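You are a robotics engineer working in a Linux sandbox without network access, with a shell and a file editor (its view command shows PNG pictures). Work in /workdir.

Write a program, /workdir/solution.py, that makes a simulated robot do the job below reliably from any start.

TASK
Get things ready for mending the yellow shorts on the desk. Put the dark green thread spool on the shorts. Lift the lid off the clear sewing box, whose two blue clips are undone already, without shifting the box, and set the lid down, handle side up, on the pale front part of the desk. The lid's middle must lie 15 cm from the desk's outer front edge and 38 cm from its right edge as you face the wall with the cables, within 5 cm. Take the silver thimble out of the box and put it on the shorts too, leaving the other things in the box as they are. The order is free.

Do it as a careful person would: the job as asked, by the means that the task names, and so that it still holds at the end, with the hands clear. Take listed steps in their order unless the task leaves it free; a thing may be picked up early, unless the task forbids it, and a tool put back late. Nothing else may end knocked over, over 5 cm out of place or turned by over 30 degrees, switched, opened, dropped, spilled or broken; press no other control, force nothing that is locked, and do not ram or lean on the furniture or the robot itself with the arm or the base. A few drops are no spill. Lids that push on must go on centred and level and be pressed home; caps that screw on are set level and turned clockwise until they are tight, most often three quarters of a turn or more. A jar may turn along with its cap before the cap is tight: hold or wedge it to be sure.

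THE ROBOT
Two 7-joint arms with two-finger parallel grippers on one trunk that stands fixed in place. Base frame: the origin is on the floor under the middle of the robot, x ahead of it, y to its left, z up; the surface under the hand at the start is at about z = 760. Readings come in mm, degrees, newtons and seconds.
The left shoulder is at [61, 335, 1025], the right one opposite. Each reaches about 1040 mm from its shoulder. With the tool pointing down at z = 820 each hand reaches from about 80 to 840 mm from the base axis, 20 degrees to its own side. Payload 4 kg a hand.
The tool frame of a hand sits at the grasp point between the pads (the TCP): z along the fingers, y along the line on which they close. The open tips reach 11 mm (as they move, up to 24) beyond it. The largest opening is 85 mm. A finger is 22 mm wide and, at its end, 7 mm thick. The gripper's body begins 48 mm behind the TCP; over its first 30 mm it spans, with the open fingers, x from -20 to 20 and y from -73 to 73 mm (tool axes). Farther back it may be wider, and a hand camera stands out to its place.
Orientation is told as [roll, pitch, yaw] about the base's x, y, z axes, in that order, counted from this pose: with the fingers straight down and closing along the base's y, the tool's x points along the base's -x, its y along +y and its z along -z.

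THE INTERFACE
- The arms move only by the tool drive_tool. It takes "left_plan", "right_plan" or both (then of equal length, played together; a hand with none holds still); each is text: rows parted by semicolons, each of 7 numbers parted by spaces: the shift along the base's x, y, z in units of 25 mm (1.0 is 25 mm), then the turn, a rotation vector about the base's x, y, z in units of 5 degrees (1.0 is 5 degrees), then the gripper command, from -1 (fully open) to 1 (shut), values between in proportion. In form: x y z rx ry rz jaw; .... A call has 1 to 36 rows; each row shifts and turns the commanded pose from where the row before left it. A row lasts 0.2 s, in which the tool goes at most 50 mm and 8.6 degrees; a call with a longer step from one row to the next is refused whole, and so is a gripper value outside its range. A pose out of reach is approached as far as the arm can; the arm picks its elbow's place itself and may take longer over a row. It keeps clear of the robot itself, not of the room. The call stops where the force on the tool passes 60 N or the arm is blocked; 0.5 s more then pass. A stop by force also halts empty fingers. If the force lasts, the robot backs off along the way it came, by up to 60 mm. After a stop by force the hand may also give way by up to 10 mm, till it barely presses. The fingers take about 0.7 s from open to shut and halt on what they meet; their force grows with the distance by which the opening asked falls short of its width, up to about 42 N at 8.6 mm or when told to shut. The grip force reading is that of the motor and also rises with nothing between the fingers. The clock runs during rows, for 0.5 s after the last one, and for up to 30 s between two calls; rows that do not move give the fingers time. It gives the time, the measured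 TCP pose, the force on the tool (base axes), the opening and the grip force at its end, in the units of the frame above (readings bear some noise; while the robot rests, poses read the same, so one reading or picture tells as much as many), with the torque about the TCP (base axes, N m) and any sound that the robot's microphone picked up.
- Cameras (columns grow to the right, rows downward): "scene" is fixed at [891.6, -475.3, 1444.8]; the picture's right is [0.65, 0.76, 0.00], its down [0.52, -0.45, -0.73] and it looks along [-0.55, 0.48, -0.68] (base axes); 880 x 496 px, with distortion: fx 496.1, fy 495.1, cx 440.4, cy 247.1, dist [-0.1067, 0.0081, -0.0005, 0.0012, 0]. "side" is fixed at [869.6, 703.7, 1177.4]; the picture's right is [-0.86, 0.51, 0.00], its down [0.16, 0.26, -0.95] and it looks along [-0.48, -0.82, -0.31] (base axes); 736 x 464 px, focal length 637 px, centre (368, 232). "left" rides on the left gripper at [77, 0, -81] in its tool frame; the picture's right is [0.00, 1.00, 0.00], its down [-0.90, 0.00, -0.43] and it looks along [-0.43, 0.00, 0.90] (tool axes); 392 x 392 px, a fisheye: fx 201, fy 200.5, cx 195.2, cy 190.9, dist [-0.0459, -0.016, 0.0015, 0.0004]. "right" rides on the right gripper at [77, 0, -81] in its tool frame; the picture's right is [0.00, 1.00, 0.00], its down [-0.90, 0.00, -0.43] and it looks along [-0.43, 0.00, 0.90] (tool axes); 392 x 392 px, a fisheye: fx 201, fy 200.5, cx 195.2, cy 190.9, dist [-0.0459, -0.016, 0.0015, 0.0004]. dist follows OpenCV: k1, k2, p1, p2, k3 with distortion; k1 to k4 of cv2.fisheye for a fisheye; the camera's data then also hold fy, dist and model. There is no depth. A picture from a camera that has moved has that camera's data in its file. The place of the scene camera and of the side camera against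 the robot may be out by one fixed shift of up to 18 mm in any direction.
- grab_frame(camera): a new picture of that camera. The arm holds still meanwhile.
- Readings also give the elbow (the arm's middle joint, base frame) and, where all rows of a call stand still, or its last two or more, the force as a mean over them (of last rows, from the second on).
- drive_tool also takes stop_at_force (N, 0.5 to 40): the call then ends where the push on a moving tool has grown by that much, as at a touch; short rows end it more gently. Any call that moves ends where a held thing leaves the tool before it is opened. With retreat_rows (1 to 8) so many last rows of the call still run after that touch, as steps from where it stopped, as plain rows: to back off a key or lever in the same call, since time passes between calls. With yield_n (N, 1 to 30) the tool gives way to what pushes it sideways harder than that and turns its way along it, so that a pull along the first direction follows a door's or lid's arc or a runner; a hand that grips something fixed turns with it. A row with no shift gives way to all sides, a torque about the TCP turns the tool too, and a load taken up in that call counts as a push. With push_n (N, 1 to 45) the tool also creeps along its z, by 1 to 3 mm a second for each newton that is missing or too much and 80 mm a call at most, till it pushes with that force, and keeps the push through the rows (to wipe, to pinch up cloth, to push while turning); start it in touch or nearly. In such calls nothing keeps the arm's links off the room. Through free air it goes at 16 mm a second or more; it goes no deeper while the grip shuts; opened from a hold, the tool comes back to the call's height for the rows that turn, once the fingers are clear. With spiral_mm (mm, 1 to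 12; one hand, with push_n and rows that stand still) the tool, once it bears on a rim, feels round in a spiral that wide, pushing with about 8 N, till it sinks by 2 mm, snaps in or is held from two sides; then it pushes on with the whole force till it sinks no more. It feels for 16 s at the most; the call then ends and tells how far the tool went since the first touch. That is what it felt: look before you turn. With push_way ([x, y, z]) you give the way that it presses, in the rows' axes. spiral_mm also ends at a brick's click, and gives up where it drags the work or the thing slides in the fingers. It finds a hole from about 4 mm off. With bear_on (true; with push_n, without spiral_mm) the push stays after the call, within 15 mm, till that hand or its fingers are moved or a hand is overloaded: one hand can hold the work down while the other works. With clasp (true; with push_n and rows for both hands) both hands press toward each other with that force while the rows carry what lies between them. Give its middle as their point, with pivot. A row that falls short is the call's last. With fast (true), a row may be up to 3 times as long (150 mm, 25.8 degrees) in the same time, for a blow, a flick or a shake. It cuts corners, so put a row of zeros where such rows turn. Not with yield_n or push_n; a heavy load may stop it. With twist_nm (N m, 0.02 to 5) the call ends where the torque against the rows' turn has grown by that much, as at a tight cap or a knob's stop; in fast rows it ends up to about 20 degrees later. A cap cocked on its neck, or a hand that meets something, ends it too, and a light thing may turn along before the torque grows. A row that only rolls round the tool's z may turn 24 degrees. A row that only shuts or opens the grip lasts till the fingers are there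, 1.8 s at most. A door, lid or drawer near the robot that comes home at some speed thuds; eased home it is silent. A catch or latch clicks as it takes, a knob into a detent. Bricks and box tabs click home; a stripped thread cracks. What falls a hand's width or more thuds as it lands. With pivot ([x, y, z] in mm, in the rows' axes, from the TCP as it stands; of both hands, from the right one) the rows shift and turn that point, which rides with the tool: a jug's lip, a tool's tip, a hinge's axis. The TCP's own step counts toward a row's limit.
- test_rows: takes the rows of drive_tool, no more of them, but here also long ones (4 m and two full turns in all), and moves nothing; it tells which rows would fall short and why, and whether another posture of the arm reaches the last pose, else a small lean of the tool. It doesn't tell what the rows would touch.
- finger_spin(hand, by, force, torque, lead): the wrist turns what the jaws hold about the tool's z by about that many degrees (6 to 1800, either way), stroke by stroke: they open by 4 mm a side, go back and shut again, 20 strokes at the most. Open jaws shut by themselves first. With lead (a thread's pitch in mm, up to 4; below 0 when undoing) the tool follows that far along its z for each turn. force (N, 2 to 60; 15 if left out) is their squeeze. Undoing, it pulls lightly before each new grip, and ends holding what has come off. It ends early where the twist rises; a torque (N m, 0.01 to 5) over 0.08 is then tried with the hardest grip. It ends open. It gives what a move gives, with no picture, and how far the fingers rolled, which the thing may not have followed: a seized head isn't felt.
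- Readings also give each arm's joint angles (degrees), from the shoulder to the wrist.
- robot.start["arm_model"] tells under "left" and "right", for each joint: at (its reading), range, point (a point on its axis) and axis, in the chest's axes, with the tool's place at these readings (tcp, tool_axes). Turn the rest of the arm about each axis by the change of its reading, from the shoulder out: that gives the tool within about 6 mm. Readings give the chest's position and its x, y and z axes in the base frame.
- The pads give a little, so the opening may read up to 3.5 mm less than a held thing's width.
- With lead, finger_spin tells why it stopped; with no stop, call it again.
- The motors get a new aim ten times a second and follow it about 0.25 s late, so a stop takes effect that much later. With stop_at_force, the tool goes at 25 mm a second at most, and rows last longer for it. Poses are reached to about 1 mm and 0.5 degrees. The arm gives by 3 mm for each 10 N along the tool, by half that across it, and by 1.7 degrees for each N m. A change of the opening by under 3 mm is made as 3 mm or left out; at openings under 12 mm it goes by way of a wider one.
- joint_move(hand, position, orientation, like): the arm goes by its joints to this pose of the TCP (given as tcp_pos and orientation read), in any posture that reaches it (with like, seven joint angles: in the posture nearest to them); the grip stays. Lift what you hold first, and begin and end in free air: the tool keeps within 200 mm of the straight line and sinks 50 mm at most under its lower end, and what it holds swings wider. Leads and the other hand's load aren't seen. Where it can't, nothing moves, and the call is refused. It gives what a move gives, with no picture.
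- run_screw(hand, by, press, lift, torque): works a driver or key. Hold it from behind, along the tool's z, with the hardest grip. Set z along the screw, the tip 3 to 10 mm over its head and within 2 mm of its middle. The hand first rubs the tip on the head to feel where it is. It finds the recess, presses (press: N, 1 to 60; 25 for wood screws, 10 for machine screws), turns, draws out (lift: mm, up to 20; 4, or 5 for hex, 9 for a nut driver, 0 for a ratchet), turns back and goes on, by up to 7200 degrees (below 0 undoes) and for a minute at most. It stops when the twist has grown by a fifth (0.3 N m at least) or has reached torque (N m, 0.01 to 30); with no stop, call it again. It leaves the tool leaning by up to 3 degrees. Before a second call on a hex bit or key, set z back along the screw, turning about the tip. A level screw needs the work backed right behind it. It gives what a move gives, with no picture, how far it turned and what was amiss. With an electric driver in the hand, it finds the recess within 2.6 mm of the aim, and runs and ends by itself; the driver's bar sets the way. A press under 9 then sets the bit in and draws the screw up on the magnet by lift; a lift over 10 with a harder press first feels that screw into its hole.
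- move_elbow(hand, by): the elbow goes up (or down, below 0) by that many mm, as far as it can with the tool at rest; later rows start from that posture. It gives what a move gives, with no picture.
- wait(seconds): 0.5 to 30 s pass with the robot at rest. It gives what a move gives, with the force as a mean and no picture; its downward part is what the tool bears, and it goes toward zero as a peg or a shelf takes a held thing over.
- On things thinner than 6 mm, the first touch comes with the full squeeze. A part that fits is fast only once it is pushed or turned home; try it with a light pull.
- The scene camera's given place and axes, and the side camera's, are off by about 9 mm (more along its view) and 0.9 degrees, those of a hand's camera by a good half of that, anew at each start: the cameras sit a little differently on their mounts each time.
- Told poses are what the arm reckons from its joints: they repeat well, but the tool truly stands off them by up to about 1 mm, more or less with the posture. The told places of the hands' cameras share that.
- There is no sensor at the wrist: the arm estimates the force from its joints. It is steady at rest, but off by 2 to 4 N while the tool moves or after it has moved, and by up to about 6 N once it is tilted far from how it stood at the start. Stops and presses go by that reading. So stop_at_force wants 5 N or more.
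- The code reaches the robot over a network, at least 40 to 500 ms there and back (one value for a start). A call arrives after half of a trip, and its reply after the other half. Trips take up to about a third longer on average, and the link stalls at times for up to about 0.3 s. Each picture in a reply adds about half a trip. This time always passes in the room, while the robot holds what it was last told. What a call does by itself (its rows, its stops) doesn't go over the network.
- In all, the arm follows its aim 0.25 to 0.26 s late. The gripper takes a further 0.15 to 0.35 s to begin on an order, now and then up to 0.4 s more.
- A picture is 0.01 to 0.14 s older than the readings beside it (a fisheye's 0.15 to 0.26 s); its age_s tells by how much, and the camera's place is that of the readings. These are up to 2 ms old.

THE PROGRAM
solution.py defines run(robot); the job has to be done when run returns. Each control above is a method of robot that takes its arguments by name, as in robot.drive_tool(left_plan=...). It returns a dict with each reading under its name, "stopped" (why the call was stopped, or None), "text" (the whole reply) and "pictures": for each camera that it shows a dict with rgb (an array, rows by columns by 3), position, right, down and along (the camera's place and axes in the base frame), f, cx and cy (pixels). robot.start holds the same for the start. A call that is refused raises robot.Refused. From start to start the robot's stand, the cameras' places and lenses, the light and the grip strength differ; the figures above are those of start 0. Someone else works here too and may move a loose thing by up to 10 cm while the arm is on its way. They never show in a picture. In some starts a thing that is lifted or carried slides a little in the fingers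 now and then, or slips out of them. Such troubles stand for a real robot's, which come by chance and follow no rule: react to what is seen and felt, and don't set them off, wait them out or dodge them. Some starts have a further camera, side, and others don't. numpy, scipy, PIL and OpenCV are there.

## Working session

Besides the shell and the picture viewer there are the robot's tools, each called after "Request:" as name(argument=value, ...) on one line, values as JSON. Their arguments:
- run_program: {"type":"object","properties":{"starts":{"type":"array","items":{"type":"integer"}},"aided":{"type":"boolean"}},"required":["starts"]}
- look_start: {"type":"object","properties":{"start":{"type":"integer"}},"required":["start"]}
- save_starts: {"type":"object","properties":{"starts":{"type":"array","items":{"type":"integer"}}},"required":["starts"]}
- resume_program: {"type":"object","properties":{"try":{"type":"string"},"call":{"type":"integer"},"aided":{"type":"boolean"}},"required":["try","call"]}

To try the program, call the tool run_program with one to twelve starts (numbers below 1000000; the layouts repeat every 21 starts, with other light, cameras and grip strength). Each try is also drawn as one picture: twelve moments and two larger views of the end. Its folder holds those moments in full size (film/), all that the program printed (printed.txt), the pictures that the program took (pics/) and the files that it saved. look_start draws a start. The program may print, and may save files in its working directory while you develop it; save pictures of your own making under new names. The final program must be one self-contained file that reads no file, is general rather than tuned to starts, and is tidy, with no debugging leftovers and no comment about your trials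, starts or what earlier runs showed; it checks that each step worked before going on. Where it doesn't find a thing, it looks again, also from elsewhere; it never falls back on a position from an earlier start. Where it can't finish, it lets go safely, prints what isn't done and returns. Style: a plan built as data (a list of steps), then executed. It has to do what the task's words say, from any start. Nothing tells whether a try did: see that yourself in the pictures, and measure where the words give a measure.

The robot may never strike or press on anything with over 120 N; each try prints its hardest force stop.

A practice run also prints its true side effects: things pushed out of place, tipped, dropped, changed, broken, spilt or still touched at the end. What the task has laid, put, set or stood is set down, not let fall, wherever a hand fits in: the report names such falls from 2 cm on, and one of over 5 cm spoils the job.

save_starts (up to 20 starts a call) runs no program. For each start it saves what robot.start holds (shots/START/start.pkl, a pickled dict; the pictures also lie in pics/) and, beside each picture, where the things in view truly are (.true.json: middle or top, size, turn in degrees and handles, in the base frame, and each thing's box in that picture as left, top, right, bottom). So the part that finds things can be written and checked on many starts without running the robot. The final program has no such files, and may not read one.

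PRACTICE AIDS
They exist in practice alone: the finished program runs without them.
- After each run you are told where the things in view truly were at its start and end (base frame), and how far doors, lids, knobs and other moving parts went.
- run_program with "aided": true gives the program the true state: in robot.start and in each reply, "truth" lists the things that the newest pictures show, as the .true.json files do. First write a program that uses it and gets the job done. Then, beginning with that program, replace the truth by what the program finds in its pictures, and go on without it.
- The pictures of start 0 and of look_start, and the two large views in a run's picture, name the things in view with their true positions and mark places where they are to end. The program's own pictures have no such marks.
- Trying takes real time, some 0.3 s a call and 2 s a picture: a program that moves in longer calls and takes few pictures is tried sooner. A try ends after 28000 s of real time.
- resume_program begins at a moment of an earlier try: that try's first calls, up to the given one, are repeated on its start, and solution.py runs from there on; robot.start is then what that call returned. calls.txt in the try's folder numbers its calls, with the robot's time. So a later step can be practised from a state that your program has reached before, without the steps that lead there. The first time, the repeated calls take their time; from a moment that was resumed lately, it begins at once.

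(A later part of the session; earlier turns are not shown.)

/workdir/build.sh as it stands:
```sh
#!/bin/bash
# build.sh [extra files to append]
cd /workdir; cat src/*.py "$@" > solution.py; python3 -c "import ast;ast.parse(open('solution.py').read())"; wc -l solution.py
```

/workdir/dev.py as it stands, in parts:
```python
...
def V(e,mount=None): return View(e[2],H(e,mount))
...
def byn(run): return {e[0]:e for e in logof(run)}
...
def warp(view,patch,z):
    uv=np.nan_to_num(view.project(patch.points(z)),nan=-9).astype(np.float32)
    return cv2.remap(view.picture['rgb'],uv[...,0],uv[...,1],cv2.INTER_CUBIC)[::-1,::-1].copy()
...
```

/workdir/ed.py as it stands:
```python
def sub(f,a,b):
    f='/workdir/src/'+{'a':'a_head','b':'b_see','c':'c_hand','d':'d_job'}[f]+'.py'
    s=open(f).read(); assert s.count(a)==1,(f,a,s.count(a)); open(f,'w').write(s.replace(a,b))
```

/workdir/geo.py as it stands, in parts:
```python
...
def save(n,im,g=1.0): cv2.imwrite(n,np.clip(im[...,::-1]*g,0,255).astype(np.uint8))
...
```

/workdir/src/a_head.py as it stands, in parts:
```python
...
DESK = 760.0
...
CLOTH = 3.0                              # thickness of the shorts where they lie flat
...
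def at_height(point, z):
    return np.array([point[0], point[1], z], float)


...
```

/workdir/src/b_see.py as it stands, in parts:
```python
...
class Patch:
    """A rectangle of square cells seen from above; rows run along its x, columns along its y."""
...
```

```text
truly, at the start (base frame, mm): thread spool middle [853.0, -118.0, 772.0], turned -16.0 degrees; pair of shorts middle [717.0, 54.0, 766.0], its own corners [[639.0, 187.0, 761.0], [625.0, 191.0, 761.0], [655.0, -171.0, 762.0], [605.0, -48.0, 762.0]], 56% lying open; sewing box lid middle [470.0, 150.0, 847.0], turned 0.0 degrees; desk top top [748.0, 74.0, 760.0], turned -90.0 degrees; thimble middle [518.0, 80.0, 775.0], turned 0.0 degrees; sewing box handle middle [470.0, 178.0, 853.0], turned to -0.0 degrees (shut 0.0, open 180.0); sewing box rear latch middle [470.0, 7.0, 823.0], turned to 100.0 degrees (shut 0.0, open 100.0); wrist strap middle [626.0, -330.0, 762.0]; sewing box middle [470.0, 150.0, 802.0], turned 0.0 degrees; sewing box front latch middle [470.0, 293.0, 823.0], turned to 100.0 degrees (shut 0.0, open 100.0); sewing thread middle [635.0, -168.0, 760.0]; needle case lid middle [445.0, 95.0, 778.0], turned 0.0 degrees; needle case middle [445.0, 95.0, 770.0], turned 0.0 degrees; thread spool middle [444.0, 216.0, 773.0], turned 0.0 degrees; thread spool middle [416.0, 216.0, 773.0], turned 0.0 degrees; thread spool middle [472.0, 216.0, 773.0], turned 0.0 degrees
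truly, at the end (base frame, mm): thread spool middle [688.0, -12.0, 775.0], turned -3.0 degrees; pair of shorts middle [718.0, 54.0, 766.0], its own corners [[639.0, 187.0, 761.0], [625.0, 191.0, 761.0], [655.0, -171.0, 762.0], [605.0, -47.0, 762.0]], 56% lying open; sewing box lid middle [470.0, 150.0, 847.0], turned 0.0 degrees; desk top top [748.0, 74.0, 760.0], turned -90.0 degrees; thimble middle [518.0, 80.0, 775.0], turned 0.0 degrees; sewing box front latch middle [470.0, 293.0, 823.0], turned to 100.0 degrees (shut 0.0, open 100.0); sewing box handle middle [470.0, 178.0, 853.0], turned to -0.0 degrees (shut 0.0, open 180.0); thread spool middle [444.0, 216.0, 773.0], turned 0.0 degrees; thread spool middle [416.0, 216.0, 773.0], turned 0.0 degrees; wrist strap middle [626.0, -330.0, 762.0]; thread spool middle [472.0, 216.0, 773.0], turned 0.0 degrees; thread spool middle [500.0, 216.0, 773.0], turned 0.0 degrees; thread spool middle [528.0, 216.0, 773.0], turned 0.0 degrees; charging cable plug middle [675.0, -348.0, 763.0], turned -54.0 degrees; power bank middle [711.0, -415.0, 772.0], turned -101.0 degrees; sewing box middle [470.0, 150.0, 802.0], turned 0.0 degrees
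truly, parts that move: sewing box handle turns from 0 (shut) to 180 (open) degrees: -0 at the start, -0 to -0 on the way, -0 at the end; sewing box rear latch turns from 0 (shut) to 100 (open) degrees: 100 at the start, 100 to 100 on the way, 100 at the end; sewing box front latch turns from 0 (shut) to 100 (open) degrees: 100 at the start, 100 to 100 on the way, 100 at the end
While seeing to it that the hands' cameras are calibrated: the views of the box do not agree.
While seeing to it that the hands' cameras are calibrated: the views of the box do not agree.
While seeing to it that the hands' cameras are calibrated: the views of the box do not agree.
While seeing to it that the hands' cameras are calibrated: the views of the box do not agree.
While seeing to it that the hands' cameras are calibrated: the views of the box do not agree.
Done: the hands are clear.
NOT done: the hands' cameras are calibrated.
Done: the desk's edges are measured.
Done: the green spool lies on the shorts.
NOT done: the lid lies at its place on the desk.
NOT done: the thimble is on the shorts.

start 17: the program ran to its end; ended at 176 s after 87 calls; force stops 0; side effects: none; picture: runs/010_start17/film.png
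truly, at the start (base frame, mm): thread spool middle [753.0, -68.0, 772.0], turned -16.0 degrees; pair of shorts middle [617.0, 104.0, 766.0], its own corners [[539.0, 237.0, 761.0], [525.0, 241.0, 761.0], [555.0, -121.0, 762.0], [505.0, 2.0, 762.0]], 56% lying open; sewing box lid middle [370.0, 200.0, 847.0], turned 0.0 degrees; desk top top [648.0, 124.0, 760.0], turned -90.0 degrees; thimble middle [418.0, 130.0, 775.0], turned 0.0 degrees; sewing box handle middle [370.0, 228.0, 853.0], turned to -0.0 degrees (shut 0.0, open 180.0); sewing box front latch middle [370.0, 343.0, 823.0], turned to 100.0 degrees (shut 0.0, open 100.0); sewing box rear latch middle [370.0, 57.0, 823.0], turned to 100.0 degrees (shut 0.0, open 100.0); sewing thread middle [535.0, -118.0, 760.0]; sewing box middle [370.0, 200.0, 802.0], turned 0.0 degrees; wrist strap middle [526.0, -280.0, 762.0]; thread spool middle [400.0, 266.0, 773.0], turned 0.0 degrees; thread spool middle [428.0, 266.0, 773.0], turned 0.0 degrees; marking chalk middle [409.0, 194.0, 767.0], turned 20.0 degrees; needle case lid middle [345.0, 145.0, 778.0], turned 0.0 degrees; thread spool middle [372.0, 266.0, 773.0], turned 0.0 degrees
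truly, at the end (base frame, mm): thread spool middle [587.0, 49.0, 775.0], turned -5.0 degrees; pair of shorts middle [617.0, 104.0, 766.0], its own corners [[539.0, 237.0, 761.0], [525.0, 241.0, 761.0], [555.0, -121.0, 762.0], [505.0, 2.0, 762.0]], 56% lying open; sewing box lid middle [370.0, 200.0, 847.0], turned 0.0 degrees; desk top top [648.0, 124.0, 760.0], turned -90.0 degrees; thimble middle [418.0, 130.0, 775.0], turned 0.0 degrees; sewing box front latch middle [370.0, 343.0, 823.0], turned to 100.0 degrees (shut 0.0, open 100.0); sewing box handle middle [370.0, 228.0, 853.0], turned to -0.0 degrees (shut 0.0, open 180.0); thread spool middle [428.0, 266.0, 773.0], turned 0.0 degrees; thread spool middle [400.0, 266.0, 773.0], turned 0.0 degrees; power bank middle [611.0, -365.0, 772.0], turned -101.0 degrees; thread spool middle [372.0, 266.0, 773.0], turned 0.0 degrees; thread spool middle [344.0, 266.0, 773.0], turned 0.0 degrees; wrist strap middle [526.0, -280.0, 762.0]; thread spool middle [316.0, 266.0, 773.0], turned 0.0 degrees; charging cable plug middle [575.0, -298.0, 763.0], turned -54.0 degrees; sewing box middle [370.0, 200.0, 802.0], turned 0.0 degrees
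truly, parts that move: sewing box handle turns from 0 (shut) to 180 (open) degrees: -0 at the start, -0 to -0 on the way, -0 at the end; sewing box front latch turns from 0 (shut) to 100 (open) degrees: 100 at the start, 100 to 100 on the way, 100 at the end; sewing box rear latch turns from 0 (shut) to 100 (open) degrees: 100 at the start, 100 to 100 on the way, 100 at the end
While seeing to it that the hands' cameras are calibrated: the views of the box do not agree.
While seeing to it that the hands' cameras are calibrated: the views of the box do not agree.
While seeing to it that the hands' cameras are calibrated: the views of the box do not agree.
While seeing to it that the hands' cameras are calibrated: the views of the box do not agree.
While seeing to it that the hands' cameras are calibrated: the views of the box do not agree.
Done: the hands are clear.
NOT done: the hands' cameras are calibrated.
Done: the desk's edges are measured.
Done: the green spool lies on the shorts.
NOT done: the lid lies at its place on the desk.
NOT done: the thimble is on the shorts.

start 18: the program ran to its end; ended at 179 s after 84 calls; force stops 0; side effects: none; picture: runs/010_start18/film.png
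truly, at the start (base frame, mm): thread spool middle [803.0, -118.0, 772.0], turned -16.0 degrees; pair of shorts middle [667.0, 54.0, 766.0], its own corners [[589.0, 187.0, 761.0], [575.0, 191.0, 761.0], [605.0, -171.0, 762.0], [555.0, -48.0, 762.0]], 56% lying open; sewing box lid middle [420.0, 150.0, 847.0], turned 0.0 degrees; desk top top [698.0, 74.0, 760.0], turned -90.0 degrees; thimble middle [468.0, 80.0, 775.0], turned 0.0 degrees; sewing box handle middle [420.0, 178.0, 853.0], turned to -0.0 degrees (shut 0.0, open 180.0); sewing box front latch middle [420.0, 293.0, 823.0], turned to 100.0 degrees (shut 0.0, open 100.0); sewing box middle [420.0, 150.0, 802.0], turned 0.0 degrees; sewing box rear latch middle [420.0, 7.0, 823.0], turned to 100.0 degrees (shut 0.0, open 100.0); needle case lid middle [395.0, 95.0, 778.0], turned 0.0 degrees; thread spool middle [422.0, 216.0, 773.0], turned 0.0 degrees; thread spool middle [450.0, 216.0, 773.0], turned 0.0 degrees; marking chalk middle [459.0, 144.0, 767.0], turned 20.0 degrees; thread spool middle [394.0, 216.0, 773.0], turned 0.0 degrees; thread spool middle [478.0, 216.0, 773.0], turned 0.0 degrees; thread spool middle [366.0, 216.0, 773.0], turned 0.0 degrees
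truly, at the end (base frame, mm): thread spool middle [644.0, 31.0, 775.0], turned -8.0 degrees; pair of shorts middle [667.0, 54.0, 766.0], its own corners [[589.0, 187.0, 761.0], [575.0, 191.0, 761.0], [605.0, -171.0, 762.0], [555.0, -48.0, 762.0]], 56% lying open; sewing box lid middle [420.0, 150.0, 847.0], turned 0.0 degrees; desk top top [698.0, 74.0, 760.0], turned -90.0 degrees; thimble middle [468.0, 80.0, 775.0], turned 0.0 degrees; sewing box front latch middle [420.0, 293.0, 823.0], turned to 100.0 degrees (shut 0.0, open 100.0); sewing box handle middle [420.0, 178.0, 853.0], turned to -0.0 degrees (shut 0.0, open 180.0); wrist strap middle [576.0, -330.0, 762.0]; power bank middle [661.0, -415.0, 772.0], turned -101.0 degrees; charging cable plug middle [625.0, -348.0, 763.0], turned -54.0 degrees; thread spool middle [422.0, 216.0, 773.0], turned 0.0 degrees; thread spool middle [450.0, 216.0, 773.0], turned 0.0 degrees; thread spool middle [394.0, 216.0, 773.0], turned 0.0 degrees; thread spool middle [478.0, 216.0, 773.0], turned 0.0 degrees; thread spool middle [366.0, 216.0, 773.0], turned 0.0 degrees; handwritten list middle [695.0, 577.0, 760.0], its own corners [[567.0, 591.0, 760.0], [638.0, 462.0, 760.0], [822.0, 562.0, 760.0], [751.0, 692.0, 760.0]], 100% lying open
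truly, parts that move: sewing box handle turns from 0 (shut) to 180 (open) degrees: -0 at the start, -0 to -0 on the way, -0 at the end; sewing box front latch turns from 0 (shut) to 100 (open) degrees: 100 at the start, 100 to 100 on the way, 100 at the end; sewing box rear latch turns from 0 (shut) to 100 (open) degrees: 100 at the start, 100 to 100 on the way, 100 at the end
While seeing to it that the hands' cameras are calibrated: the views of the box do not agree.
While seeing to it that the hands' cameras are calibrated: the views of the box do not agree.
While seeing to it that the hands' cameras are calibrated: the views of the box do not agree.
While seeing to it that the hands' cameras are calibrated: the views of the box do not agree.
While seeing to it that the hands' cameras are calibrated: the views of the box do not agree.
Done: the hands are clear.
NOT done: the hands' cameras are calibrated.
Done: the desk's edges are measured.
Done: the green spool lies on the shorts.
NOT done: the lid lies at its place on the desk.
NOT done: the thimble is on the shorts.

start 19: the program ran to its end; ended at 170 s after 86 calls; force stops 0; side effects: none; picture: runs/010_start19/film.png
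truly, at the start (base frame, mm): thread spool middle [753.0, -68.0, 772.0], turned -16.0 degrees; pair of shorts middle [617.0, 104.0, 766.0], its own corners [[539.0, 237.0, 761.0], [525.0, 241.0, 761.0], [555.0, -121.0, 762.0], [505.0, 2.0, 762.0]], 56% lying open; sewing box lid middle [370.0, 200.0, 847.0], turned 0.0 degrees; desk top top [648.0, 124.0, 760.0], turned -90.0 degrees; thimble middle [418.0, 130.0, 775.0], turned 0.0 degrees; sewing box handle middle [370.0, 228.0, 853.0], turned to -0.0 degrees (shut 0.0, open 180.0); sewing box front latch middle [370.0, 343.0, 823.0], turned to 100.0 degrees (shut 0.0, open 100.0); thread spool middle [428.0, 266.0, 773.0], turned 0.0 degrees; thread spool middle [400.0, 266.0, 773.0], turned 0.0 degrees; sewing box middle [370.0, 200.0, 802.0], turned 0.0 degrees; thread spool middle [372.0, 266.0, 773.0], turned 0.0 degrees; marking chalk middle [409.0, 194.0, 767.0], turned 20.0 degrees; thread spool middle [344.0, 266.0, 773.0], turned 0.0 degrees; sewing box rear latch middle [370.0, 57.0, 823.0], turned to 100.0 degrees (shut 0.0, open 100.0); thread spool middle [316.0, 266.0, 773.0], turned 0.0 degrees; needle case lid middle [345.0, 145.0, 778.0], turned 0.0 degrees
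truly, at the end (base frame, mm): thread spool middle [594.0, 85.0, 775.0], turned -13.0 degrees; pair of shorts middle [617.0, 104.0, 766.0], its own corners [[539.0, 237.0, 761.0], [525.0, 241.0, 761.0], [555.0, -121.0, 762.0], [505.0, 2.0, 762.0]], 56% lying open; sewing box lid middle [370.0, 200.0, 847.0], turned 0.0 degrees; desk top top [648.0, 124.0, 760.0], turned -90.0 degrees; thimble middle [418.0, 130.0, 775.0], turned 0.0 degrees; sewing box front latch middle [370.0, 343.0, 823.0], turned to 100.0 degrees (shut 0.0, open 100.0); sewing box handle middle [370.0, 228.0, 853.0], turned to -0.0 degrees (shut 0.0, open 180.0); power bank button middle [554.0, -392.0, 772.0], slid to -0.0 (shut 0.0, open 1.0); thread spool middle [428.0, 266.0, 773.0], turned 0.0 degrees; thread spool middle [400.0, 266.0, 773.0], turned 0.0 degrees; power bank middle [611.0, -365.0, 772.0], turned -101.0 degrees; thread spool middle [372.0, 266.0, 773.0], turned 0.0 degrees; thread spool middle [344.0, 266.0, 773.0], turned 0.0 degrees; wrist strap middle [526.0, -280.0, 762.0]; thread spool middle [316.0, 266.0, 773.0], turned 0.0 degrees; charging cable plug middle [575.0, -298.0, 763.0], turned -54.0 degrees
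truly, parts that move: sewing box handle turns from 0 (shut) to 180 (open) degrees: -0 at the start, -0 to -0 on the way, -0 at the end; sewing box front latch turns from 0 (shut) to 100 (open) degrees: 100 at the start, 100 to 100 on the way, 100 at the end; sewing box rear latch turns from 0 (shut) to 100 (open) degrees: 100 at the start, 100 to 100 on the way, 100 at the end; power bank button slides from 0 (shut) to 1 (open) mm: -0 at the start, -0 to -0 on the way, -0 at the end
While seeing to it that the hands' cameras are calibrated: the views of the box do not agree.
While seeing to it that the hands' cameras are calibrated: the views of the box do not agree.
While seeing to it that the hands' cameras are calibrated: the views of the box do not agree.
While seeing to it that the hands' cameras are calibrated: the views of the box do not agree.
While seeing to it that the hands' cameras are calibrated: the views of the box do not agree.
Done: the hands are clear.
NOT done: the hands' cameras are calibrated.
Done: the desk's edges are measured.
Done: the green spool lies on the shorts.
NOT done: the lid lies at its place on the desk.
NOT done: the thimble is on the shorts.

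start 20: the program ran to its end; ended at 159 s after 84 calls; force stops 0; side effects: none; picture: runs/010_start20/film.png
truly, at the start (base frame, mm): thread spool middle [803.0, -118.0, 772.0], turned -16.0 degrees; pair of shorts middle [667.0, 54.0, 766.0], its own corners [[589.0, 187.0, 761.0], [575.0, 191.0, 761.0], [605.0, -171.0, 762.0], [555.0, -48.0, 762.0]], 56% lying open; sewing box lid middle [420.0, 150.0, 847.0], turned 0.0 degrees; desk top top [698.0, 74.0, 760.0], turned -90.0 degrees; thimble middle [468.0, 80.0, 775.0], turned 0.0 degrees; sewing box handle middle [420.0, 178.0, 853.0], turned to -0.0 degrees (shut 0.0, open 180.0); sewing thread middle [585.0, -168.0, 760.0]; wrist strap middle [576.0, -330.0, 762.0]; sewing box front latch middle [420.0, 293.0, 823.0], turned to 100.0 degrees (shut 0.0, open 100.0); sewing box middle [420.0, 150.0, 802.0], turned 0.0 degrees; sewing box rear latch middle [420.0, 7.0, 823.0], turned to 100.0 degrees (shut 0.0, open 100.0); charging cable plug middle [625.0, -348.0, 763.0], turned -54.0 degrees; needle case lid middle [395.0, 95.0, 778.0], turned 0.0 degrees; thread spool middle [422.0, 216.0, 773.0], turned 0.0 degrees; thread spool middle [450.0, 216.0, 773.0], turned 0.0 degrees; thread spool middle [394.0, 216.0, 773.0], turned 0.0 degrees
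truly, at the end (base frame, mm): thread spool middle [645.0, 35.0, 775.0], turned 2.0 degrees; pair of shorts middle [667.0, 54.0, 766.0], its own corners [[589.0, 187.0, 761.0], [575.0, 191.0, 761.0], [605.0, -171.0, 762.0], [555.0, -48.0, 762.0]], 56% lying open; sewing box lid middle [420.0, 150.0, 847.0], turned 0.0 degrees; desk top top [698.0, 74.0, 760.0], turned -90.0 degrees; thimble middle [468.0, 80.0, 775.0], turned 0.0 degrees; sewing box front latch middle [420.0, 293.0, 823.0], turned to 100.0 degrees (shut 0.0, open 100.0); sewing box handle middle [420.0, 178.0, 853.0], turned to -0.0 degrees (shut 0.0, open 180.0); wrist strap middle [576.0, -330.0, 762.0]; power bank middle [661.0, -415.0, 772.0], turned -101.0 degrees; charging cable plug middle [625.0, -348.0, 763.0], turned -54.0 degrees; thread spool middle [422.0, 216.0, 773.0], turned 0.0 degrees; thread spool middle [450.0, 216.0, 773.0], turned 0.0 degrees; thread spool middle [394.0, 216.0, 773.0], turned 0.0 degrees; thread spool middle [478.0, 216.0, 773.0], turned 0.0 degrees; thread spool middle [366.0, 216.0, 773.0], turned 0.0 degrees; handwritten list middle [695.0, 577.0, 760.0], its own corners [[567.0, 591.0, 760.0], [638.0, 462.0, 760.0], [822.0, 562.0, 760.0], [751.0, 692.0, 760.0]], 100% lying open
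truly, parts that move: sewing box handle turns from 0 (shut) to 180 (open) degrees: -0 at the start, -0 to -0 on the way, -0 at the end; sewing box front latch turns from 0 (shut) to 100 (open) degrees: 100 at the start, 100 to 100 on the way, 100 at the end; sewing box rear latch turns from 0 (shut) to 100 (open) degrees: 100 at the start, 100 to 100 on the way, 100 at the end; adapter switch slides from 0 (shut) to 2 (open) mm: -0 at the start, -0 to -0 on the way, -0 at the end
While seeing to it that the hands' cameras are calibrated: the views of the box do not agree.
While seeing to it that the hands' cameras are calibrated: the views of the box do not agree.
While seeing to it that the hands' cameras are calibrated: the views of the box do not agree.
While seeing to it that the hands' cameras are calibrated: the views of the box do not agree.
While seeing to it that the hands' cameras are calibrated: the views of the box do not agree.
Done: the hands are clear.
NOT done: the hands' cameras are calibrated.
Done: the desk's edges are measured.
Done: the green spool lies on the shorts.
NOT done: the lid lies at its place on the desk.
NOT done: the thimble is on the shorts.

start 21: the program ran to its end; ended at 174 s after 88 calls; force stops 0; side effects: none; picture: runs/010_start21/film.png
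truly, at the start (base frame, mm): thread spool middle [753.0, -118.0, 772.0], turned -16.0 degrees; pair of shorts middle [617.0, 54.0, 766.0], its own corners [[539.0, 187.0, 761.0], [525.0, 191.0, 761.0], [555.0, -171.0, 762.0], [505.0, -47.0, 762.0]], 56% lying open; sewing box lid middle [370.0, 150.0, 847.0], turned 0.0 degrees; desk top top [647.0, 74.0, 760.0], turned -90.0 degrees; thimble middle [418.0, 80.0, 775.0], turned 0.0 degrees; sewing box handle middle [370.0, 178.0, 853.0], turned to -0.0 degrees (shut 0.0, open 180.0); sewing box rear latch middle [370.0, 7.0, 823.0], turned to 100.0 degrees (shut 0.0, open 100.0); sewing box middle [370.0, 150.0, 802.0], turned 0.0 degrees; sewing box front latch middle [370.0, 293.0, 823.0], turned to 100.0 degrees (shut 0.0, open 100.0); marking chalk middle [409.0, 144.0, 767.0], turned 20.0 degrees; thread spool middle [427.0, 216.0, 773.0], turned 0.0 degrees; needle case lid middle [345.0, 95.0, 778.0], turned 0.0 degrees; thread spool middle [399.0, 216.0, 773.0], turned 0.0 degrees; thread spool middle [371.0, 216.0, 773.0], turned 0.0 degrees; needle case middle [345.0, 95.0, 770.0], turned 0.0 degrees; thread spool middle [343.0, 216.0, 773.0], turned 0.0 degrees
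truly, at the end (base frame, mm): thread spool middle [604.0, -1.0, 775.0], turned -8.0 degrees; pair of shorts middle [622.0, 70.0, 765.0], its own corners [[544.0, 204.0, 761.0], [531.0, 209.0, 761.0], [558.0, -153.0, 762.0], [509.0, -30.0, 762.0]], 56% lying open; sewing box lid middle [370.0, 150.0, 847.0], turned 0.0 degrees; desk top top [647.0, 74.0, 760.0], turned -90.0 degrees; thimble middle [418.0, 80.0, 775.0], turned 0.0 degrees; sewing box front latch middle [370.0, 293.0, 823.0], turned to 100.0 degrees (shut 0.0, open 100.0); wrist strap middle [526.0, -330.0, 762.0]; power bank middle [611.0, -415.0, 772.0], turned -101.0 degrees; charging cable plug middle [575.0, -348.0, 763.0], turned -54.0 degrees; sewing box handle middle [370.0, 178.0, 853.0], turned to -0.0 degrees (shut 0.0, open 180.0); thread spool middle [427.0, 216.0, 773.0], turned 0.0 degrees; handwritten list middle [644.0, 577.0, 760.0], its own corners [[517.0, 592.0, 760.0], [588.0, 462.0, 760.0], [772.0, 563.0, 760.0], [701.0, 692.0, 760.0]], 100% lying open; thread spool middle [399.0, 216.0, 773.0], turned 0.0 degrees; thread spool middle [371.0, 216.0, 773.0], turned 0.0 degrees; thread spool middle [343.0, 216.0, 773.0], turned 0.0 degrees; thread spool middle [315.0, 216.0, 773.0], turned 0.0 degrees
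truly, parts that move: sewing box handle turns from 0 (shut) to 180 (open) degrees: -0 at the start, -0 to -0 on the way, -0 at the end; sewing box rear latch turns from 0 (shut) to 100 (open) degrees: 100 at the start, 100 to 100 on the way, 100 at the end; sewing box front latch turns from 0 (shut) to 100 (open) degrees: 100 at the start, 100 to 100 on the way, 100 at the end; adapter switch slides from 0 (shut) to 2 (open) mm: -0 at the start, -0 to -0 on the way, -0 at the end
While seeing to it that the hands' cameras are calibrated: the views of the box do not agree.
While seeing to it that the hands' cameras are calibrated: the views of the box do not agree.
While seeing to it that the hands' cameras are calibrated: the views of the box do not agree.
While seeing to it that the hands' cameras are calibrated: the views of the box do not agree.
While seeing to it that the hands' cameras are calibrated: the views of the box do not agree.
Done: the hands are clear.
NOT done: the hands' cameras are calibrated.
Done: the desk's edges are measured.
Done: the green spool lies on the shorts.
NOT done: the lid lies at its place on the desk.
NOT done: the thimble is on the shorts.
```

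```bash
cd /workdir; sed -n 1,22p runs/010_start10/log.txt | cut -c1-260; for s in 11 12 13 14 15 16 17; do grep -m2 fit_outl runs/010_start$s/log.txt | tail -1| cut -c1-260; done; echo; grep -A40 'green spool' runs/010_start21/log.txt | head -42 | cut -c1-230
```

```text
start spool [853, -18, 772] y-16 t90; shorts [717, 154, 766]; lid [470, 250, 847] y0 t0; thimble [518, 180, 775] y0 t0; handle [470, 278, 853] now-0.0; box [470, 250, 802] y0 t0 [array([-42,  37, -83,  79,  37,  94, 144]), array([  7,  19, -31,  77,  10,  87, 
===== the hands are clear
  1 joint l t8 [ 429.8  470.1 1080.5] [-160    0    0] w85.2 g0 F[ 1.6 -2.2 -0.2] J[-22  12  -1  87   0  82   1]   
  2 joint r t16 [ 429.7 -470.1 1080.2] [160   0   0] w85.2 g0 F[-1.7 -1.   1. ] J[-19  12   2  87   0  82   1]   
===== the hands' cameras are calibrated
      find_handle -> ([472.5, 247.5, 853. ,   0. ,   0. ,   0. ])  (0.4s)
  3 drive l t19 [ 473.6  247.1 1019.8] [168   0   0] w85.2 g0 F[0.9 1.  1.2] J[  0  18 -14  91   4  72  -4]   
  4 look left   
      find_handle -> ([470. , 252.5, 853. ,   0. ,   0. ,   0. ])  (0.3s)
  5 drive l t23 [471.  263.7 981.5] [84  0  0] w85.2 g0 F[ 0.2 -1.1  2.2] J[-13  21 -30  96  12  66  76]   
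  6 look left   
  7 drive l t29 [466.5 242.1 981.7] [-107    0    0] w85.2 g0 F[-0.1  1.9  0. ] J[ 15  18   4  97  -2  65 -84]   
  8 look left   
  9 drive l t34 [433.8 152.1 963.4] [154   0   0] w85.2 g0 F[ 0.9  0.3 -0.3] J[ 12  20 -18  99   7  62  -6]   
 10 look left   
 11 drive l t36 [474.5 360.1 961.6] [-177    0    0] w85.2 g0 F[-0.9  0.6  1.2] J[-8 19 -5 99  2 61 -1]   
 12 look left   
      fit_outlines -> Fit([[467.3, 250.5, 853.0, -1.2, 0.0, 0.0]] mount=[2.4, -0.29, -4.79, -0.11, 0.21, 0.11] matched=[[100, 100, 65, 77]])  (0.1s)
      fit_outlines -> Fit([[467.3, 250.4, 853.0, -0.9, 0.0, 0.0], [467.5, 251.0, 843.0, -0.1, 0.0, 0.0]] mount=[3.79, -0.4, -3.67, -0.18, -0.09, -0.09] matched=[[100, 100, 65, 77], [76, 69, 72, 64]])  (0.2s)
>>> While seeing to it that the hands' cameras are calibrated: the views of the box do not agree.
 13 drive l t39 [ 470.9  251.3 1020.2] [169   0   0] w85.2 g0 F[ 1.  -1.1  0.1] J[  2  17 -11  91   4  72  -3]   
 14 look left   
      fit_outlines -> Fit([[468.6, 149.6, 853.0, -1.7, 0.0, 0.0], [469.0, 150.1, 843.0, -0.4, 0.0, 0.0]] mount=[3.71, -5.2, 10.4, 0.1, -0.83, -0.13] matched=[[100, 100, 63, 65], [83, 71, 67, 71]])  (0.2s)
      fit_outlines -> Fit([[367.7, 199.9, 853.0, -1.0, 0.0, 0.0], [368.1, 200.4, 843.0, -0.3, 0.0, 0.0]] mount=[9.51, 0.35, 10.97, 0.02, 0.17, 0.31] matched=[[97, 100, 59, 61], [86, 78, 77, 84]])  (0.2s)
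      fit_outlines -> Fit([[418.5, 149.3, 853.0, -1.8, 0.0, 0.0], [419.0, 149.6, 843.0, -0.4, 0.0, 0.0]] mount=[-1.56, 2.56, 9.5, 0.06, 0.28, 0.63] matched=[[100, 100, 56, 65], [88, 81, 78, 64]])  (0.2s)
      fit_outlines -> Fit([[517.6, 149.8, 853.0, -1.9, 0.0, 0.0], [518.2, 150.2, 843.0, -0.5, 0.0, 0.0]] mount=[5.93, 1.0, 8.69, -0.11, -0.35, 0.38] matched=[[100, 100, 65, 68], [86, 92, 64, 79]])  (0.2s)
      fit_outlines -> Fit([[467.6, 249.6, 853.0, -1.8, 0.0, 0.0], [468.2, 250.4, 843.0, -0.1, 0.0, 0.0]] mount=[1.73, -0.73, -6.37, -0.81, -0.62, -0.0] matched=[[100, 100, 65, 79], [80, 73, 60, 71]])  (0.2s)
      fit_outlines -> Fit([[468.5, 148.9, 853.0, -1.4, 0.0, 0.0], [468.8, 149.4, 843.0, -0.2, 0.0, 0.0]] mount=[-2.96, -0.66, 7.03, -0.36, -0.29, 0.28] matched=[[100, 100, 61, 68], [85, 90, 80, 70]])  (0.2s)
      fit_outlines -> Fit([[368.1, 198.3, 853.0, -1.8, 0.0, 0.0], [368.4, 198.8, 843.0, -0.3, 0.0, 0.0]] mount=[1.58, 4.36, 8.69, -0.52, -0.29, 0.34] matched=[[100, 100, 56, 65], [88, 84, 78, 86]])  (0.2s)

===== the green spool lies on the shorts
      find_shorts -> Shorts([624.1 135.8 763. ])  (0.0s)
 58 joint r t125 [ 430.  -469.1 1080. ] [160   0   0] w85.2 g0 F[-0.2  0.5 -0.9] J[-20  12   1  87   0  81   1]   
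 59 drive l t128 [ 629.8  132.1 1017.5] [160   5   0] w85.2 g0 F[ 0.3 -0.2 -0.2] J[ 13  39 -13  56   9  80  -5]   
 60 look left   
      find_shorts -> Shorts([624.4  49.  763. ])  (0.0s)
 61 drive l t130 [ 609.9   55.8 1017.5] [153  10   0] w85.2 g0 F[1.8 2.5 0.4] J[ 19  37 -15  61  10  73  -5]   
 62 look left   
      find_shorts -> Shorts([626.1  44.5 763. ])  (0.1s)
      find_spool -> Spool(centre=([ 749.8, -121.6,  772.5]), heading=(-12.360156996864106))  (0.1s)
 63 drive l t132 [687.3 -79.1 964.1] [147  25   0] w85.2 g0 F[-0.9  1.2 -1.1] J[ 27  48 -15  54  14  54  -6]   
 64 look left   
      find_spool -> Spool(centre=([ 755.1, -114.3,  772.5]), heading=(-16.25602631881128))  (0.0s)
      choose -> Choice(right [ 750.8 -113.1  784.7] [163.7  20.    0. ] 85.0)  (0.0s)
 65 joint l t136 [ 429.7  470.5 1080.4] [-160    0    0] w85.2 g0 F[-0.8 -0.6 -1.8] J[-20  12   1  87   0  81   1]   
 66 drive r t139 [ 750.9 -113.   904.5] [164  20   0] w85.2 g0 F[0.3 0.1 0.1] J[ 23  53   1  52  14  60 -44]   
 67 look right   
      find_spool -> Spool(centre=([ 747.2, -116.7,  772.5]), heading=(-16.404121646335796))  (0.0s)
      choose -> Choice(right [ 742.9 -115.5  784.7] [163.6  20.    0. ] 85.0)  (0.0s)
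 68 drive r t142 [ 743.4 -115.7  829.6] [164  20   0] w85.2 g0 F[-0.1 -1.1  0.5] J[ 23  56   2  60  14  49 -46]   
 69 look right   
      find_spool -> Spool(centre=([ 746.5, -116.8,  772.5]), heading=(-14.865832591341288))  (0.0s)
      choose -> Choice(right [ 742.2 -115.6  784.7] [165.1  20.    0. ] 85.0)  (0.0s)
 70 drive r t143 [ 741.8 -115.5  814.9] [165  20   0] w85.2 g0 F[-0.5  1.8  2.1] J[ 24  56   2  62  14  46 -46]   
 71 drive! r t146 [ 742.3 -115.5  784.4] [165  20   0] w85.2 g0 F[-0.1 -0.4  1.9] J[ 24  59   3  62  14  44 -47]   
      free_spot -> ([608.6,  -2.5, 763. ])  (0.0s)
 72 drive r t147 [ 742.3 -115.5  784.5] [165  20   0] w58.0 g35 F[ 1.3  0.7 -0.2] J[ 24  59   2  62  14  44 -46]   spool [753, -118, 772] y-15 t90
      choose -> Choice(right [607.4  -2.1 788.2] [171.3   5.    0.2] 85.0)  (0.0s)
 73 drive r t150 [ 742.6 -116.6  824.1] [165  20   0] w58.0 g35 F[-0.9 -0.4 -0.1] J[ 23  56   1  61  15  48 -46]   spool [753, -119, 812] y-15 t90
 74 drive r t153 [606.7  -1.9 824.2] [171   5   0] w58.0 g35 F[-1.1 -1.9 -0.9] J[ 30  54  -6  64  10  59 -47]   spool [613, -3, 807] y175 t90
 75 drive r t154 [607.5  -2.7 813.3] [171   5   0] w58.0 g35 F[-0.8  0.3  0. ] J[ 30  54  -6  64  10  58 -47]   spool [614, -4, 796] y176 t90
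 76 drive! r t157 [608.7  -1.8 791.1] [171   5   0] w58.0 g35 F[ 0.6 -1.8  4.2] J[ 30  56  -5  65  10  56 -47]   spool [615, -3, 774] y176 t90; shorts [622, 71, 765]
 77 drive r t159 [608.5  -1.7 791.1] [171   5   0] w70.8 g0 F[-0.4 -1.3  0.9] J[ 30  56  -5  65  10  56 -47]   spool [604, -1, 775] y-8 t90; shorts [622, 70, 765]
 78 drive r t161 [607.3  -1.2 823.3] [171   5   0] w70.8 g0 F[-0.1  0.1 -0.1] J[ 30  54  -6  63   9  60 -46]   
 79 drive r t163 [607.7  -1.3 905.5] [171   5   0] w70.8 g0 F[-0.6 -1.9  0.8] J[ 30  49  -6  57   8  71 -45]   
 80 drive r t166 [ 594.5   23.  1014. ] [-146   15    0] w84.8 g0 F[ 0.2  0.8 -0.2] J[ 25  38 -18  62  13  66  -7]   
 81 look right   
      find_shorts -> Shorts([622.4  79.8 763. ])  (0.0s)
 82 drive r t167 [602.6  -3.8 965.4] [-148    5    0] w84.8 g0 F[-1.2  0.1  0.1] J[ 24  46 -16  54  12  76  -6]   
 83 look right   
      find_spool -> Spool(centre=([598.8,  -4.8, 772.5]), heading=(-7.147525089390328))  (0.0s)
===== the green spool lies on the shorts
```

```bash
cd /workdir && ls runs/010_start21/pics | tail -20; ls runs/010_start21/film; python3 - <<'EOF'
from dev import *
P=byn('010_start21')
ims=[]
for n in (62,81,83):
    v=V(P[n]); p=Patch((620,50),(200,260),1.0)
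    im=np.clip(warp(v,p,DESK+3)*1.3,0,255).astype(np.uint8)
    cv2.circle(im,(260+50+2,200+620-608),36,(255,0,0),1)
    ims.append(im)
save('v/m.png',np.hstack(ims))
EOF
```

```text
075_right.json
075_right.png
079_left.json
079_left.png
081_left.json
081_left.png
083_left.json
083_left.png
087_right.json
087_right.png
089_right.json
089_right.png
104_right.json
104_right.png
106_right.json
106_right.png
108_right.json
108_right.png
110_right.json
110_right.png
00_0s.png
01_16s.png
02_36s.png
03_48s.png
04_61s.png
05_74s.png
06_93s.png
07_106s.png
08_119s.png
09_136s.png
10_163s.png
11_174s.png
```

View /workdir/v/m.png

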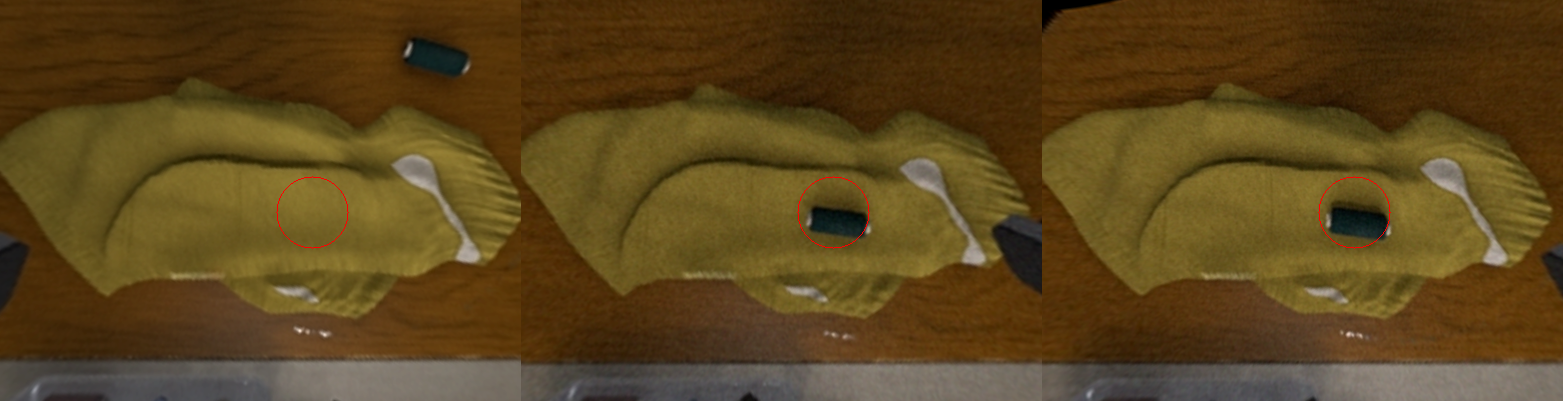

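```bash
cd /workdir && cat > e1.py <<'EOF'
from ed import sub
sub('d','if fit.matched[0].min() < 0.7 or fit.matched[1].mean() < 0.4:','if fit.matched[0].mean() < 0.6 or fit.matched[1].mean() < 0.4:')
sub('b','''    return at_height(spot, DESK + CLOTH)
''','''    return at_height(spot, DESK + CLOTH + LOFT)
''')
sub('a','''CLOTH = 3.0                              # thickness of the shorts where they lie flat
''','''CLOTH, LOFT = 3.0, 2.5                   # thickness of the shorts under a load, and what they add without one
''')
EOF
python3 e1.py && ./build.sh devtail.py
```

```text
1153 solution.py
```

Request:
run_program(starts=[22,23,24,25], aided=true)

```text
start 22: the program ran to its end; ended at 260 s after 132 calls; force stops 0; side effects: none; picture: runs/011_start22/film.png
truly, at the start (base frame, mm): thread spool middle [903.0, -68.0, 772.0], turned -16.0 degrees; pair of shorts middle [767.0, 104.0, 766.0], its own corners [[689.0, 237.0, 761.0], [675.0, 241.0, 761.0], [705.0, -121.0, 762.0], [655.0, 2.0, 762.0]], 56% lying open; sewing box lid middle [520.0, 200.0, 847.0], turned 0.0 degrees; desk top top [798.0, 124.0, 760.0], turned -90.0 degrees; thimble middle [568.0, 130.0, 775.0], turned 0.0 degrees; sewing box handle middle [520.0, 228.0, 853.0], turned to -0.0 degrees (shut 0.0, open 180.0); sewing box front latch middle [520.0, 343.0, 823.0], turned to 100.0 degrees (shut 0.0, open 100.0); sewing box middle [520.0, 200.0, 802.0], turned 0.0 degrees; thread spool middle [522.0, 266.0, 773.0], turned 0.0 degrees; thread spool middle [494.0, 266.0, 773.0], turned 0.0 degrees; thread spool middle [550.0, 266.0, 773.0], turned 0.0 degrees; thread spool middle [466.0, 266.0, 773.0], turned 0.0 degrees; thread spool middle [578.0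, 266.0, 773.0], turned 0.0 degrees; marking chalk middle [559.0, 194.0, 767.0], turned 20.0 degrees; needle case lid middle [495.0, 145.0, 778.0], turned 0.0 degrees; sewing box rear latch middle [520.0, 57.0, 823.0], turned to 100.0 degrees (shut 0.0, open 100.0)
truly, at the end (base frame, mm): thread spool middle [759.0, 52.0, 776.0], turned 154.0 degrees; pair of shorts middle [768.0, 104.0, 765.0], its own corners [[689.0, 237.0, 761.0], [675.0, 241.0, 761.0], [705.0, -121.0, 762.0], [655.0, 2.0, 762.0]], 56% lying open; sewing box lid middle [495.0, -124.0, 770.0], turned -1.0 degrees; desk top top [798.0, 124.0, 760.0], turned -90.0 degrees; thimble middle [767.0, 137.0, 776.0], turned 11.0 degrees; sewing box front latch middle [520.0, 342.0, 823.0], turned to 100.0 degrees (shut 0.0, open 100.0); thread spool middle [465.0, 266.0, 774.0], turned -1.0 degrees; thread spool middle [493.0, 266.0, 774.0], turned -1.0 degrees; thread spool middle [521.0, 265.0, 774.0], turned -1.0 degrees; thread spool middle [549.0, 265.0, 774.0], turned -1.0 degrees; thread spool middle [577.0, 265.0, 774.0], turned -1.0 degrees; sewing box middle [518.0, 199.0, 802.0], turned -1.0 degrees; marking chalk middle [558.0, 193.0, 767.0], turned 19.0 degrees; wrist strap middle [676.0, -280.0, 762.0]; needle case lid middle [493.0, 145.0, 778.0], turned -1.0 degrees
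truly, parts that move: sewing box handle turns from 0 (shut) to 180 (open) degrees: -0 at the start, -0 to 0.1 on the way, -0 at the end; sewing box front latch turns from 0 (shut) to 100 (open) degrees: 100 at the start, 100 to 100 on the way, 100 at the end; sewing box rear latch turns from 0 (shut) to 100 (open) degrees: 100 at the start, 100 to 100 on the way, 100 at the end; adapter switch slides from 0 (shut) to 2 (open) mm: -0 at the start, -0 to -0 on the way, -0 at the end
Done: the hands are clear.
Done: the hands' cameras are calibrated.
Done: the desk's edges are measured.
Done: the green spool lies on the shorts.
Done: the lid lies at its place on the desk.
Done: the thimble is on the shorts.

start 23: the program ran to its end; ended at 271 s after 136 calls; force stops 0; side effects: none; picture: runs/011_start23/film.png
truly, at the start (base frame, mm): thread spool middle [903.0, -118.0, 772.0], turned -16.0 degrees; pair of shorts middle [767.0, 54.0, 766.0], its own corners [[689.0, 187.0, 761.0], [675.0, 191.0, 761.0], [705.0, -171.0, 762.0], [655.0, -48.0, 762.0]], 56% lying open; sewing box lid middle [520.0, 150.0, 847.0], turned 0.0 degrees; desk top top [798.0, 74.0, 760.0], turned -90.0 degrees; thimble middle [568.0, 80.0, 775.0], turned 0.0 degrees; sewing box handle middle [520.0, 178.0, 853.0], turned to -0.0 degrees (shut 0.0, open 180.0); sewing box front latch middle [520.0, 293.0, 823.0], turned to 100.0 degrees (shut 0.0, open 100.0); sewing box middle [520.0, 150.0, 802.0], turned 0.0 degrees; thread spool middle [494.0, 216.0, 773.0], turned 0.0 degrees; thread spool middle [522.0, 216.0, 773.0], turned 0.0 degrees; thread spool middle [466.0, 216.0, 773.0], turned 0.0 degrees; thread spool middle [550.0, 216.0, 773.0], turned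 0.0 degrees; thread spool middle [578.0, 216.0, 773.0], turned 0.0 degrees; needle case lid middle [495.0, 95.0, 778.0], turned 0.0 degrees; marking chalk middle [559.0, 144.0, 767.0], turned 20.0 degrees; needle case middle [495.0, 95.0, 770.0], turned 0.0 degrees
truly, at the end (base frame, mm): thread spool middle [749.0, -3.0, 775.0], turned 13.0 degrees; pair of shorts middle [769.0, 48.0, 765.0], its own corners [[688.0, 179.0, 761.0], [675.0, 184.0, 761.0], [710.0, -178.0, 762.0], [658.0, -55.0, 762.0]], 57% lying open; sewing box lid middle [500.0, -167.0, 770.0], turned -1.0 degrees; desk top top [798.0, 74.0, 760.0], turned -90.0 degrees; thimble middle [773.0, 80.0, 777.0], turned 24.0 degrees; sewing box front latch middle [520.0, 293.0, 823.0], turned to 100.0 degrees (shut 0.0, open 100.0); thread spool middle [465.0, 216.0, 774.0], turned 0.0 degrees; thread spool middle [493.0, 216.0, 774.0], turned 0.0 degrees; thread spool middle [521.0, 216.0, 774.0], turned 0.0 degrees; thread spool middle [549.0, 216.0, 774.0], turned 0.0 degrees; thread spool middle [577.0, 216.0, 774.0], turned 0.0 degrees; wrist strap middle [676.0, -330.0, 762.0]; sewing box middle [520.0, 150.0, 802.0], turned 0.0 degrees
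truly, parts that move: sewing box handle turns from 0 (shut) to 180 (open) degrees: -0 at the start, -0 to 6.7 on the way, -0 at the end; sewing box front latch turns from 0 (shut) to 100 (open) degrees: 100 at the start, 100 to 100 on the way, 100 at the end; sewing box rear latch turns from 0 (shut) to 100 (open) degrees: 100 at the start, 100 to 100 on the way, 100 at the end; adapter switch slides from 0 (shut) to 2 (open) mm: -0 at the start, -0 to -0 on the way, -0 at the end
Done: the hands are clear.
Done: the hands' cameras are calibrated.
Done: the desk's edges are measured.
Done: the green spool lies on the shorts.
Done: the lid lies at its place on the desk.
Done: the thimble is on the shorts.

start 24: the program ran to its end; ended at 270 s after 132 calls; force stops 0; side effects: none; picture: runs/011_start24/film.png
truly, at the start (base frame, mm): thread spool middle [853.0, -18.0, 772.0], turned -16.0 degrees; pair of shorts middle [717.0, 154.0, 766.0], its own corners [[639.0, 287.0, 761.0], [625.0, 291.0, 761.0], [655.0, -71.0, 762.0], [605.0, 52.0, 762.0]], 56% lying open; sewing box lid middle [470.0, 250.0, 847.0], turned 0.0 degrees; desk top top [748.0, 174.0, 760.0], turned -90.0 degrees; thimble middle [518.0, 180.0, 775.0], turned 0.0 degrees; sewing box handle middle [470.0, 278.0, 853.0], turned to -0.0 degrees (shut 0.0, open 180.0); sewing box front latch middle [470.0, 393.0, 823.0], turned to 100.0 degrees (shut 0.0, open 100.0); sewing box middle [470.0, 250.0, 802.0], turned 0.0 degrees; thread spool middle [472.0, 316.0, 773.0], turned 0.0 degrees; thread spool middle [444.0, 316.0, 773.0], turned 0.0 degrees; thread spool middle [500.0, 316.0, 773.0], turned 0.0 degrees; thread spool middle [416.0, 316.0, 773.0], turned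 0.0 degrees; thread spool middle [528.0, 316.0, 773.0], turned 0.0 degrees; needle case lid middle [445.0, 195.0, 778.0], turned 0.0 degrees; sewing box rear latch middle [470.0, 107.0, 823.0], turned to 100.0 degrees (shut 0.0, open 100.0); marking chalk middle [509.0, 244.0, 767.0], turned 20.0 degrees
truly, at the end (base frame, mm): thread spool middle [693.0, 127.0, 775.0], turned -19.0 degrees; pair of shorts middle [718.0, 154.0, 765.0], its own corners [[639.0, 287.0, 761.0], [626.0, 291.0, 761.0], [655.0, -71.0, 762.0], [605.0, 52.0, 762.0]], 56% lying open; sewing box lid middle [448.0, -69.0, 770.0], turned -1.0 degrees; desk top top [748.0, 174.0, 760.0], turned -90.0 degrees; thimble middle [723.0, 208.0, 778.0], turned 26.0 degrees; sewing box front latch middle [470.0, 393.0, 823.0], turned to 100.0 degrees (shut 0.0, open 100.0); thread spool middle [416.0, 316.0, 774.0], turned 0.0 degrees; thread spool middle [444.0, 316.0, 774.0], turned 0.0 degrees; thread spool middle [472.0, 316.0, 774.0], turned 0.0 degrees; thread spool middle [500.0, 316.0, 774.0], turned 0.0 degrees; thread spool middle [528.0, 316.0, 774.0], turned 0.0 degrees; sewing box middle [470.0, 250.0, 802.0], turned 0.0 degrees; marking chalk middle [509.0, 244.0, 767.0], turned 20.0 degrees; needle case lid middle [445.0, 195.0, 778.0], turned 0.0 degrees; needle case middle [445.0, 195.0, 770.0], turned 0.0 degrees; wrist strap middle [626.0, -230.0, 762.0]
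truly, parts that move: sewing box handle turns from 0 (shut) to 180 (open) degrees: -0 at the start, -0 to 6.1 on the way, -0 at the end; sewing box front latch turns from 0 (shut) to 100 (open) degrees: 100 at the start, 100 to 100 on the way, 100 at the end; sewing box rear latch turns from 0 (shut) to 100 (open) degrees: 100 at the start, 100 to 100 on the way, 100 at the end; adapter switch slides from 0 (shut) to 2 (open) mm: -0 at the start, -0 to -0 on the way, -0 at the end
Done: the hands are clear.
Done: the hands' cameras are calibrated.
Done: the desk's edges are measured.
Done: the green spool lies on the shorts.
Done: the lid lies at its place on the desk.
Done: the thimble is on the shorts.

start 25: the program ran to its end; ended at 285 s after 131 calls; force stops 0; side effects: none; picture: runs/011_start25/film.png
truly, at the start (base frame, mm): thread spool middle [853.0, -118.0, 772.0], turned -16.0 degrees; pair of shorts middle [717.0, 54.0, 766.0], its own corners [[639.0, 187.0, 761.0], [625.0, 191.0, 761.0], [655.0, -171.0, 762.0], [605.0, -48.0, 762.0]], 56% lying open; sewing box lid middle [470.0, 150.0, 847.0], turned 0.0 degrees; desk top top [748.0, 74.0, 760.0], turned -90.0 degrees; thimble middle [518.0, 80.0, 775.0], turned 0.0 degrees; sewing box handle middle [470.0, 178.0, 853.0], turned to -0.0 degrees (shut 0.0, open 180.0); sewing box front latch middle [470.0, 293.0, 823.0], turned to 100.0 degrees (shut 0.0, open 100.0); sewing box middle [470.0, 150.0, 802.0], turned 0.0 degrees; thread spool middle [416.0, 216.0, 773.0], turned 0.0 degrees; thread spool middle [444.0, 216.0, 773.0], turned 0.0 degrees; thread spool middle [472.0, 216.0, 773.0], turned 0.0 degrees; sewing box rear latch middle [470.0, 7.0, 823.0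], turned to 100.0 degrees (shut 0.0, open 100.0); thread spool middle [500.0, 216.0, 773.0], turned 0.0 degrees; needle case lid middle [445.0, 95.0, 778.0], turned 0.0 degrees; thread spool middle [528.0, 216.0, 773.0], turned 0.0 degrees; needle case middle [445.0, 95.0, 770.0], turned 0.0 degrees
truly, at the end (base frame, mm): thread spool middle [694.0, 10.0, 775.0], turned -2.0 degrees; pair of shorts middle [717.0, 54.0, 765.0], its own corners [[639.0, 187.0, 761.0], [625.0, 191.0, 761.0], [655.0, -171.0, 762.0], [605.0, -48.0, 762.0]], 56% lying open; sewing box lid middle [444.0, -172.0, 770.0], turned 1.0 degrees; desk top top [748.0, 74.0, 760.0], turned -90.0 degrees; thimble middle [721.0, 89.0, 777.0], turned 22.0 degrees; sewing box front latch middle [470.0, 293.0, 823.0], turned to 100.0 degrees (shut 0.0, open 100.0); thread spool middle [444.0, 216.0, 773.0], turned 0.0 degrees; thread spool middle [416.0, 216.0, 773.0], turned 0.0 degrees; wrist strap middle [626.0, -330.0, 762.0]; thread spool middle [472.0, 216.0, 773.0], turned 0.0 degrees; thread spool middle [500.0, 216.0, 773.0], turned 0.0 degrees; thread spool middle [528.0, 216.0, 773.0], turned 0.0 degrees; charging cable plug middle [675.0, -348.0, 763.0], turned -54.0 degrees; power bank middle [711.0, -415.0, 772.0], turned -101.0 degrees; sewing box middle [470.0, 150.0, 802.0], turned 0.0 degrees; sewing box handle middle [444.0, -143.0, 776.0], turned to -0.0 degrees (shut 0.0, open 180.0)
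truly, parts that move: sewing box handle turns from 0 (shut) to 180 (open) degrees: -0 at the start, -0 to 0.4 on the way, -0 at the end; sewing box front latch turns from 0 (shut) to 100 (open) degrees: 100 at the start, 100 to 100 on the way, 100 at the end; sewing box rear latch turns from 0 (shut) to 100 (open) degrees: 100 at the start, 100 to 100 on the way, 100 at the end
Done: the hands are clear.
Done: the hands' cameras are calibrated.
Done: the desk's edges are measured.
Done: the green spool lies on the shorts.
Done: the lid lies at its place on the desk.
Done: the thimble is on the shorts.
```

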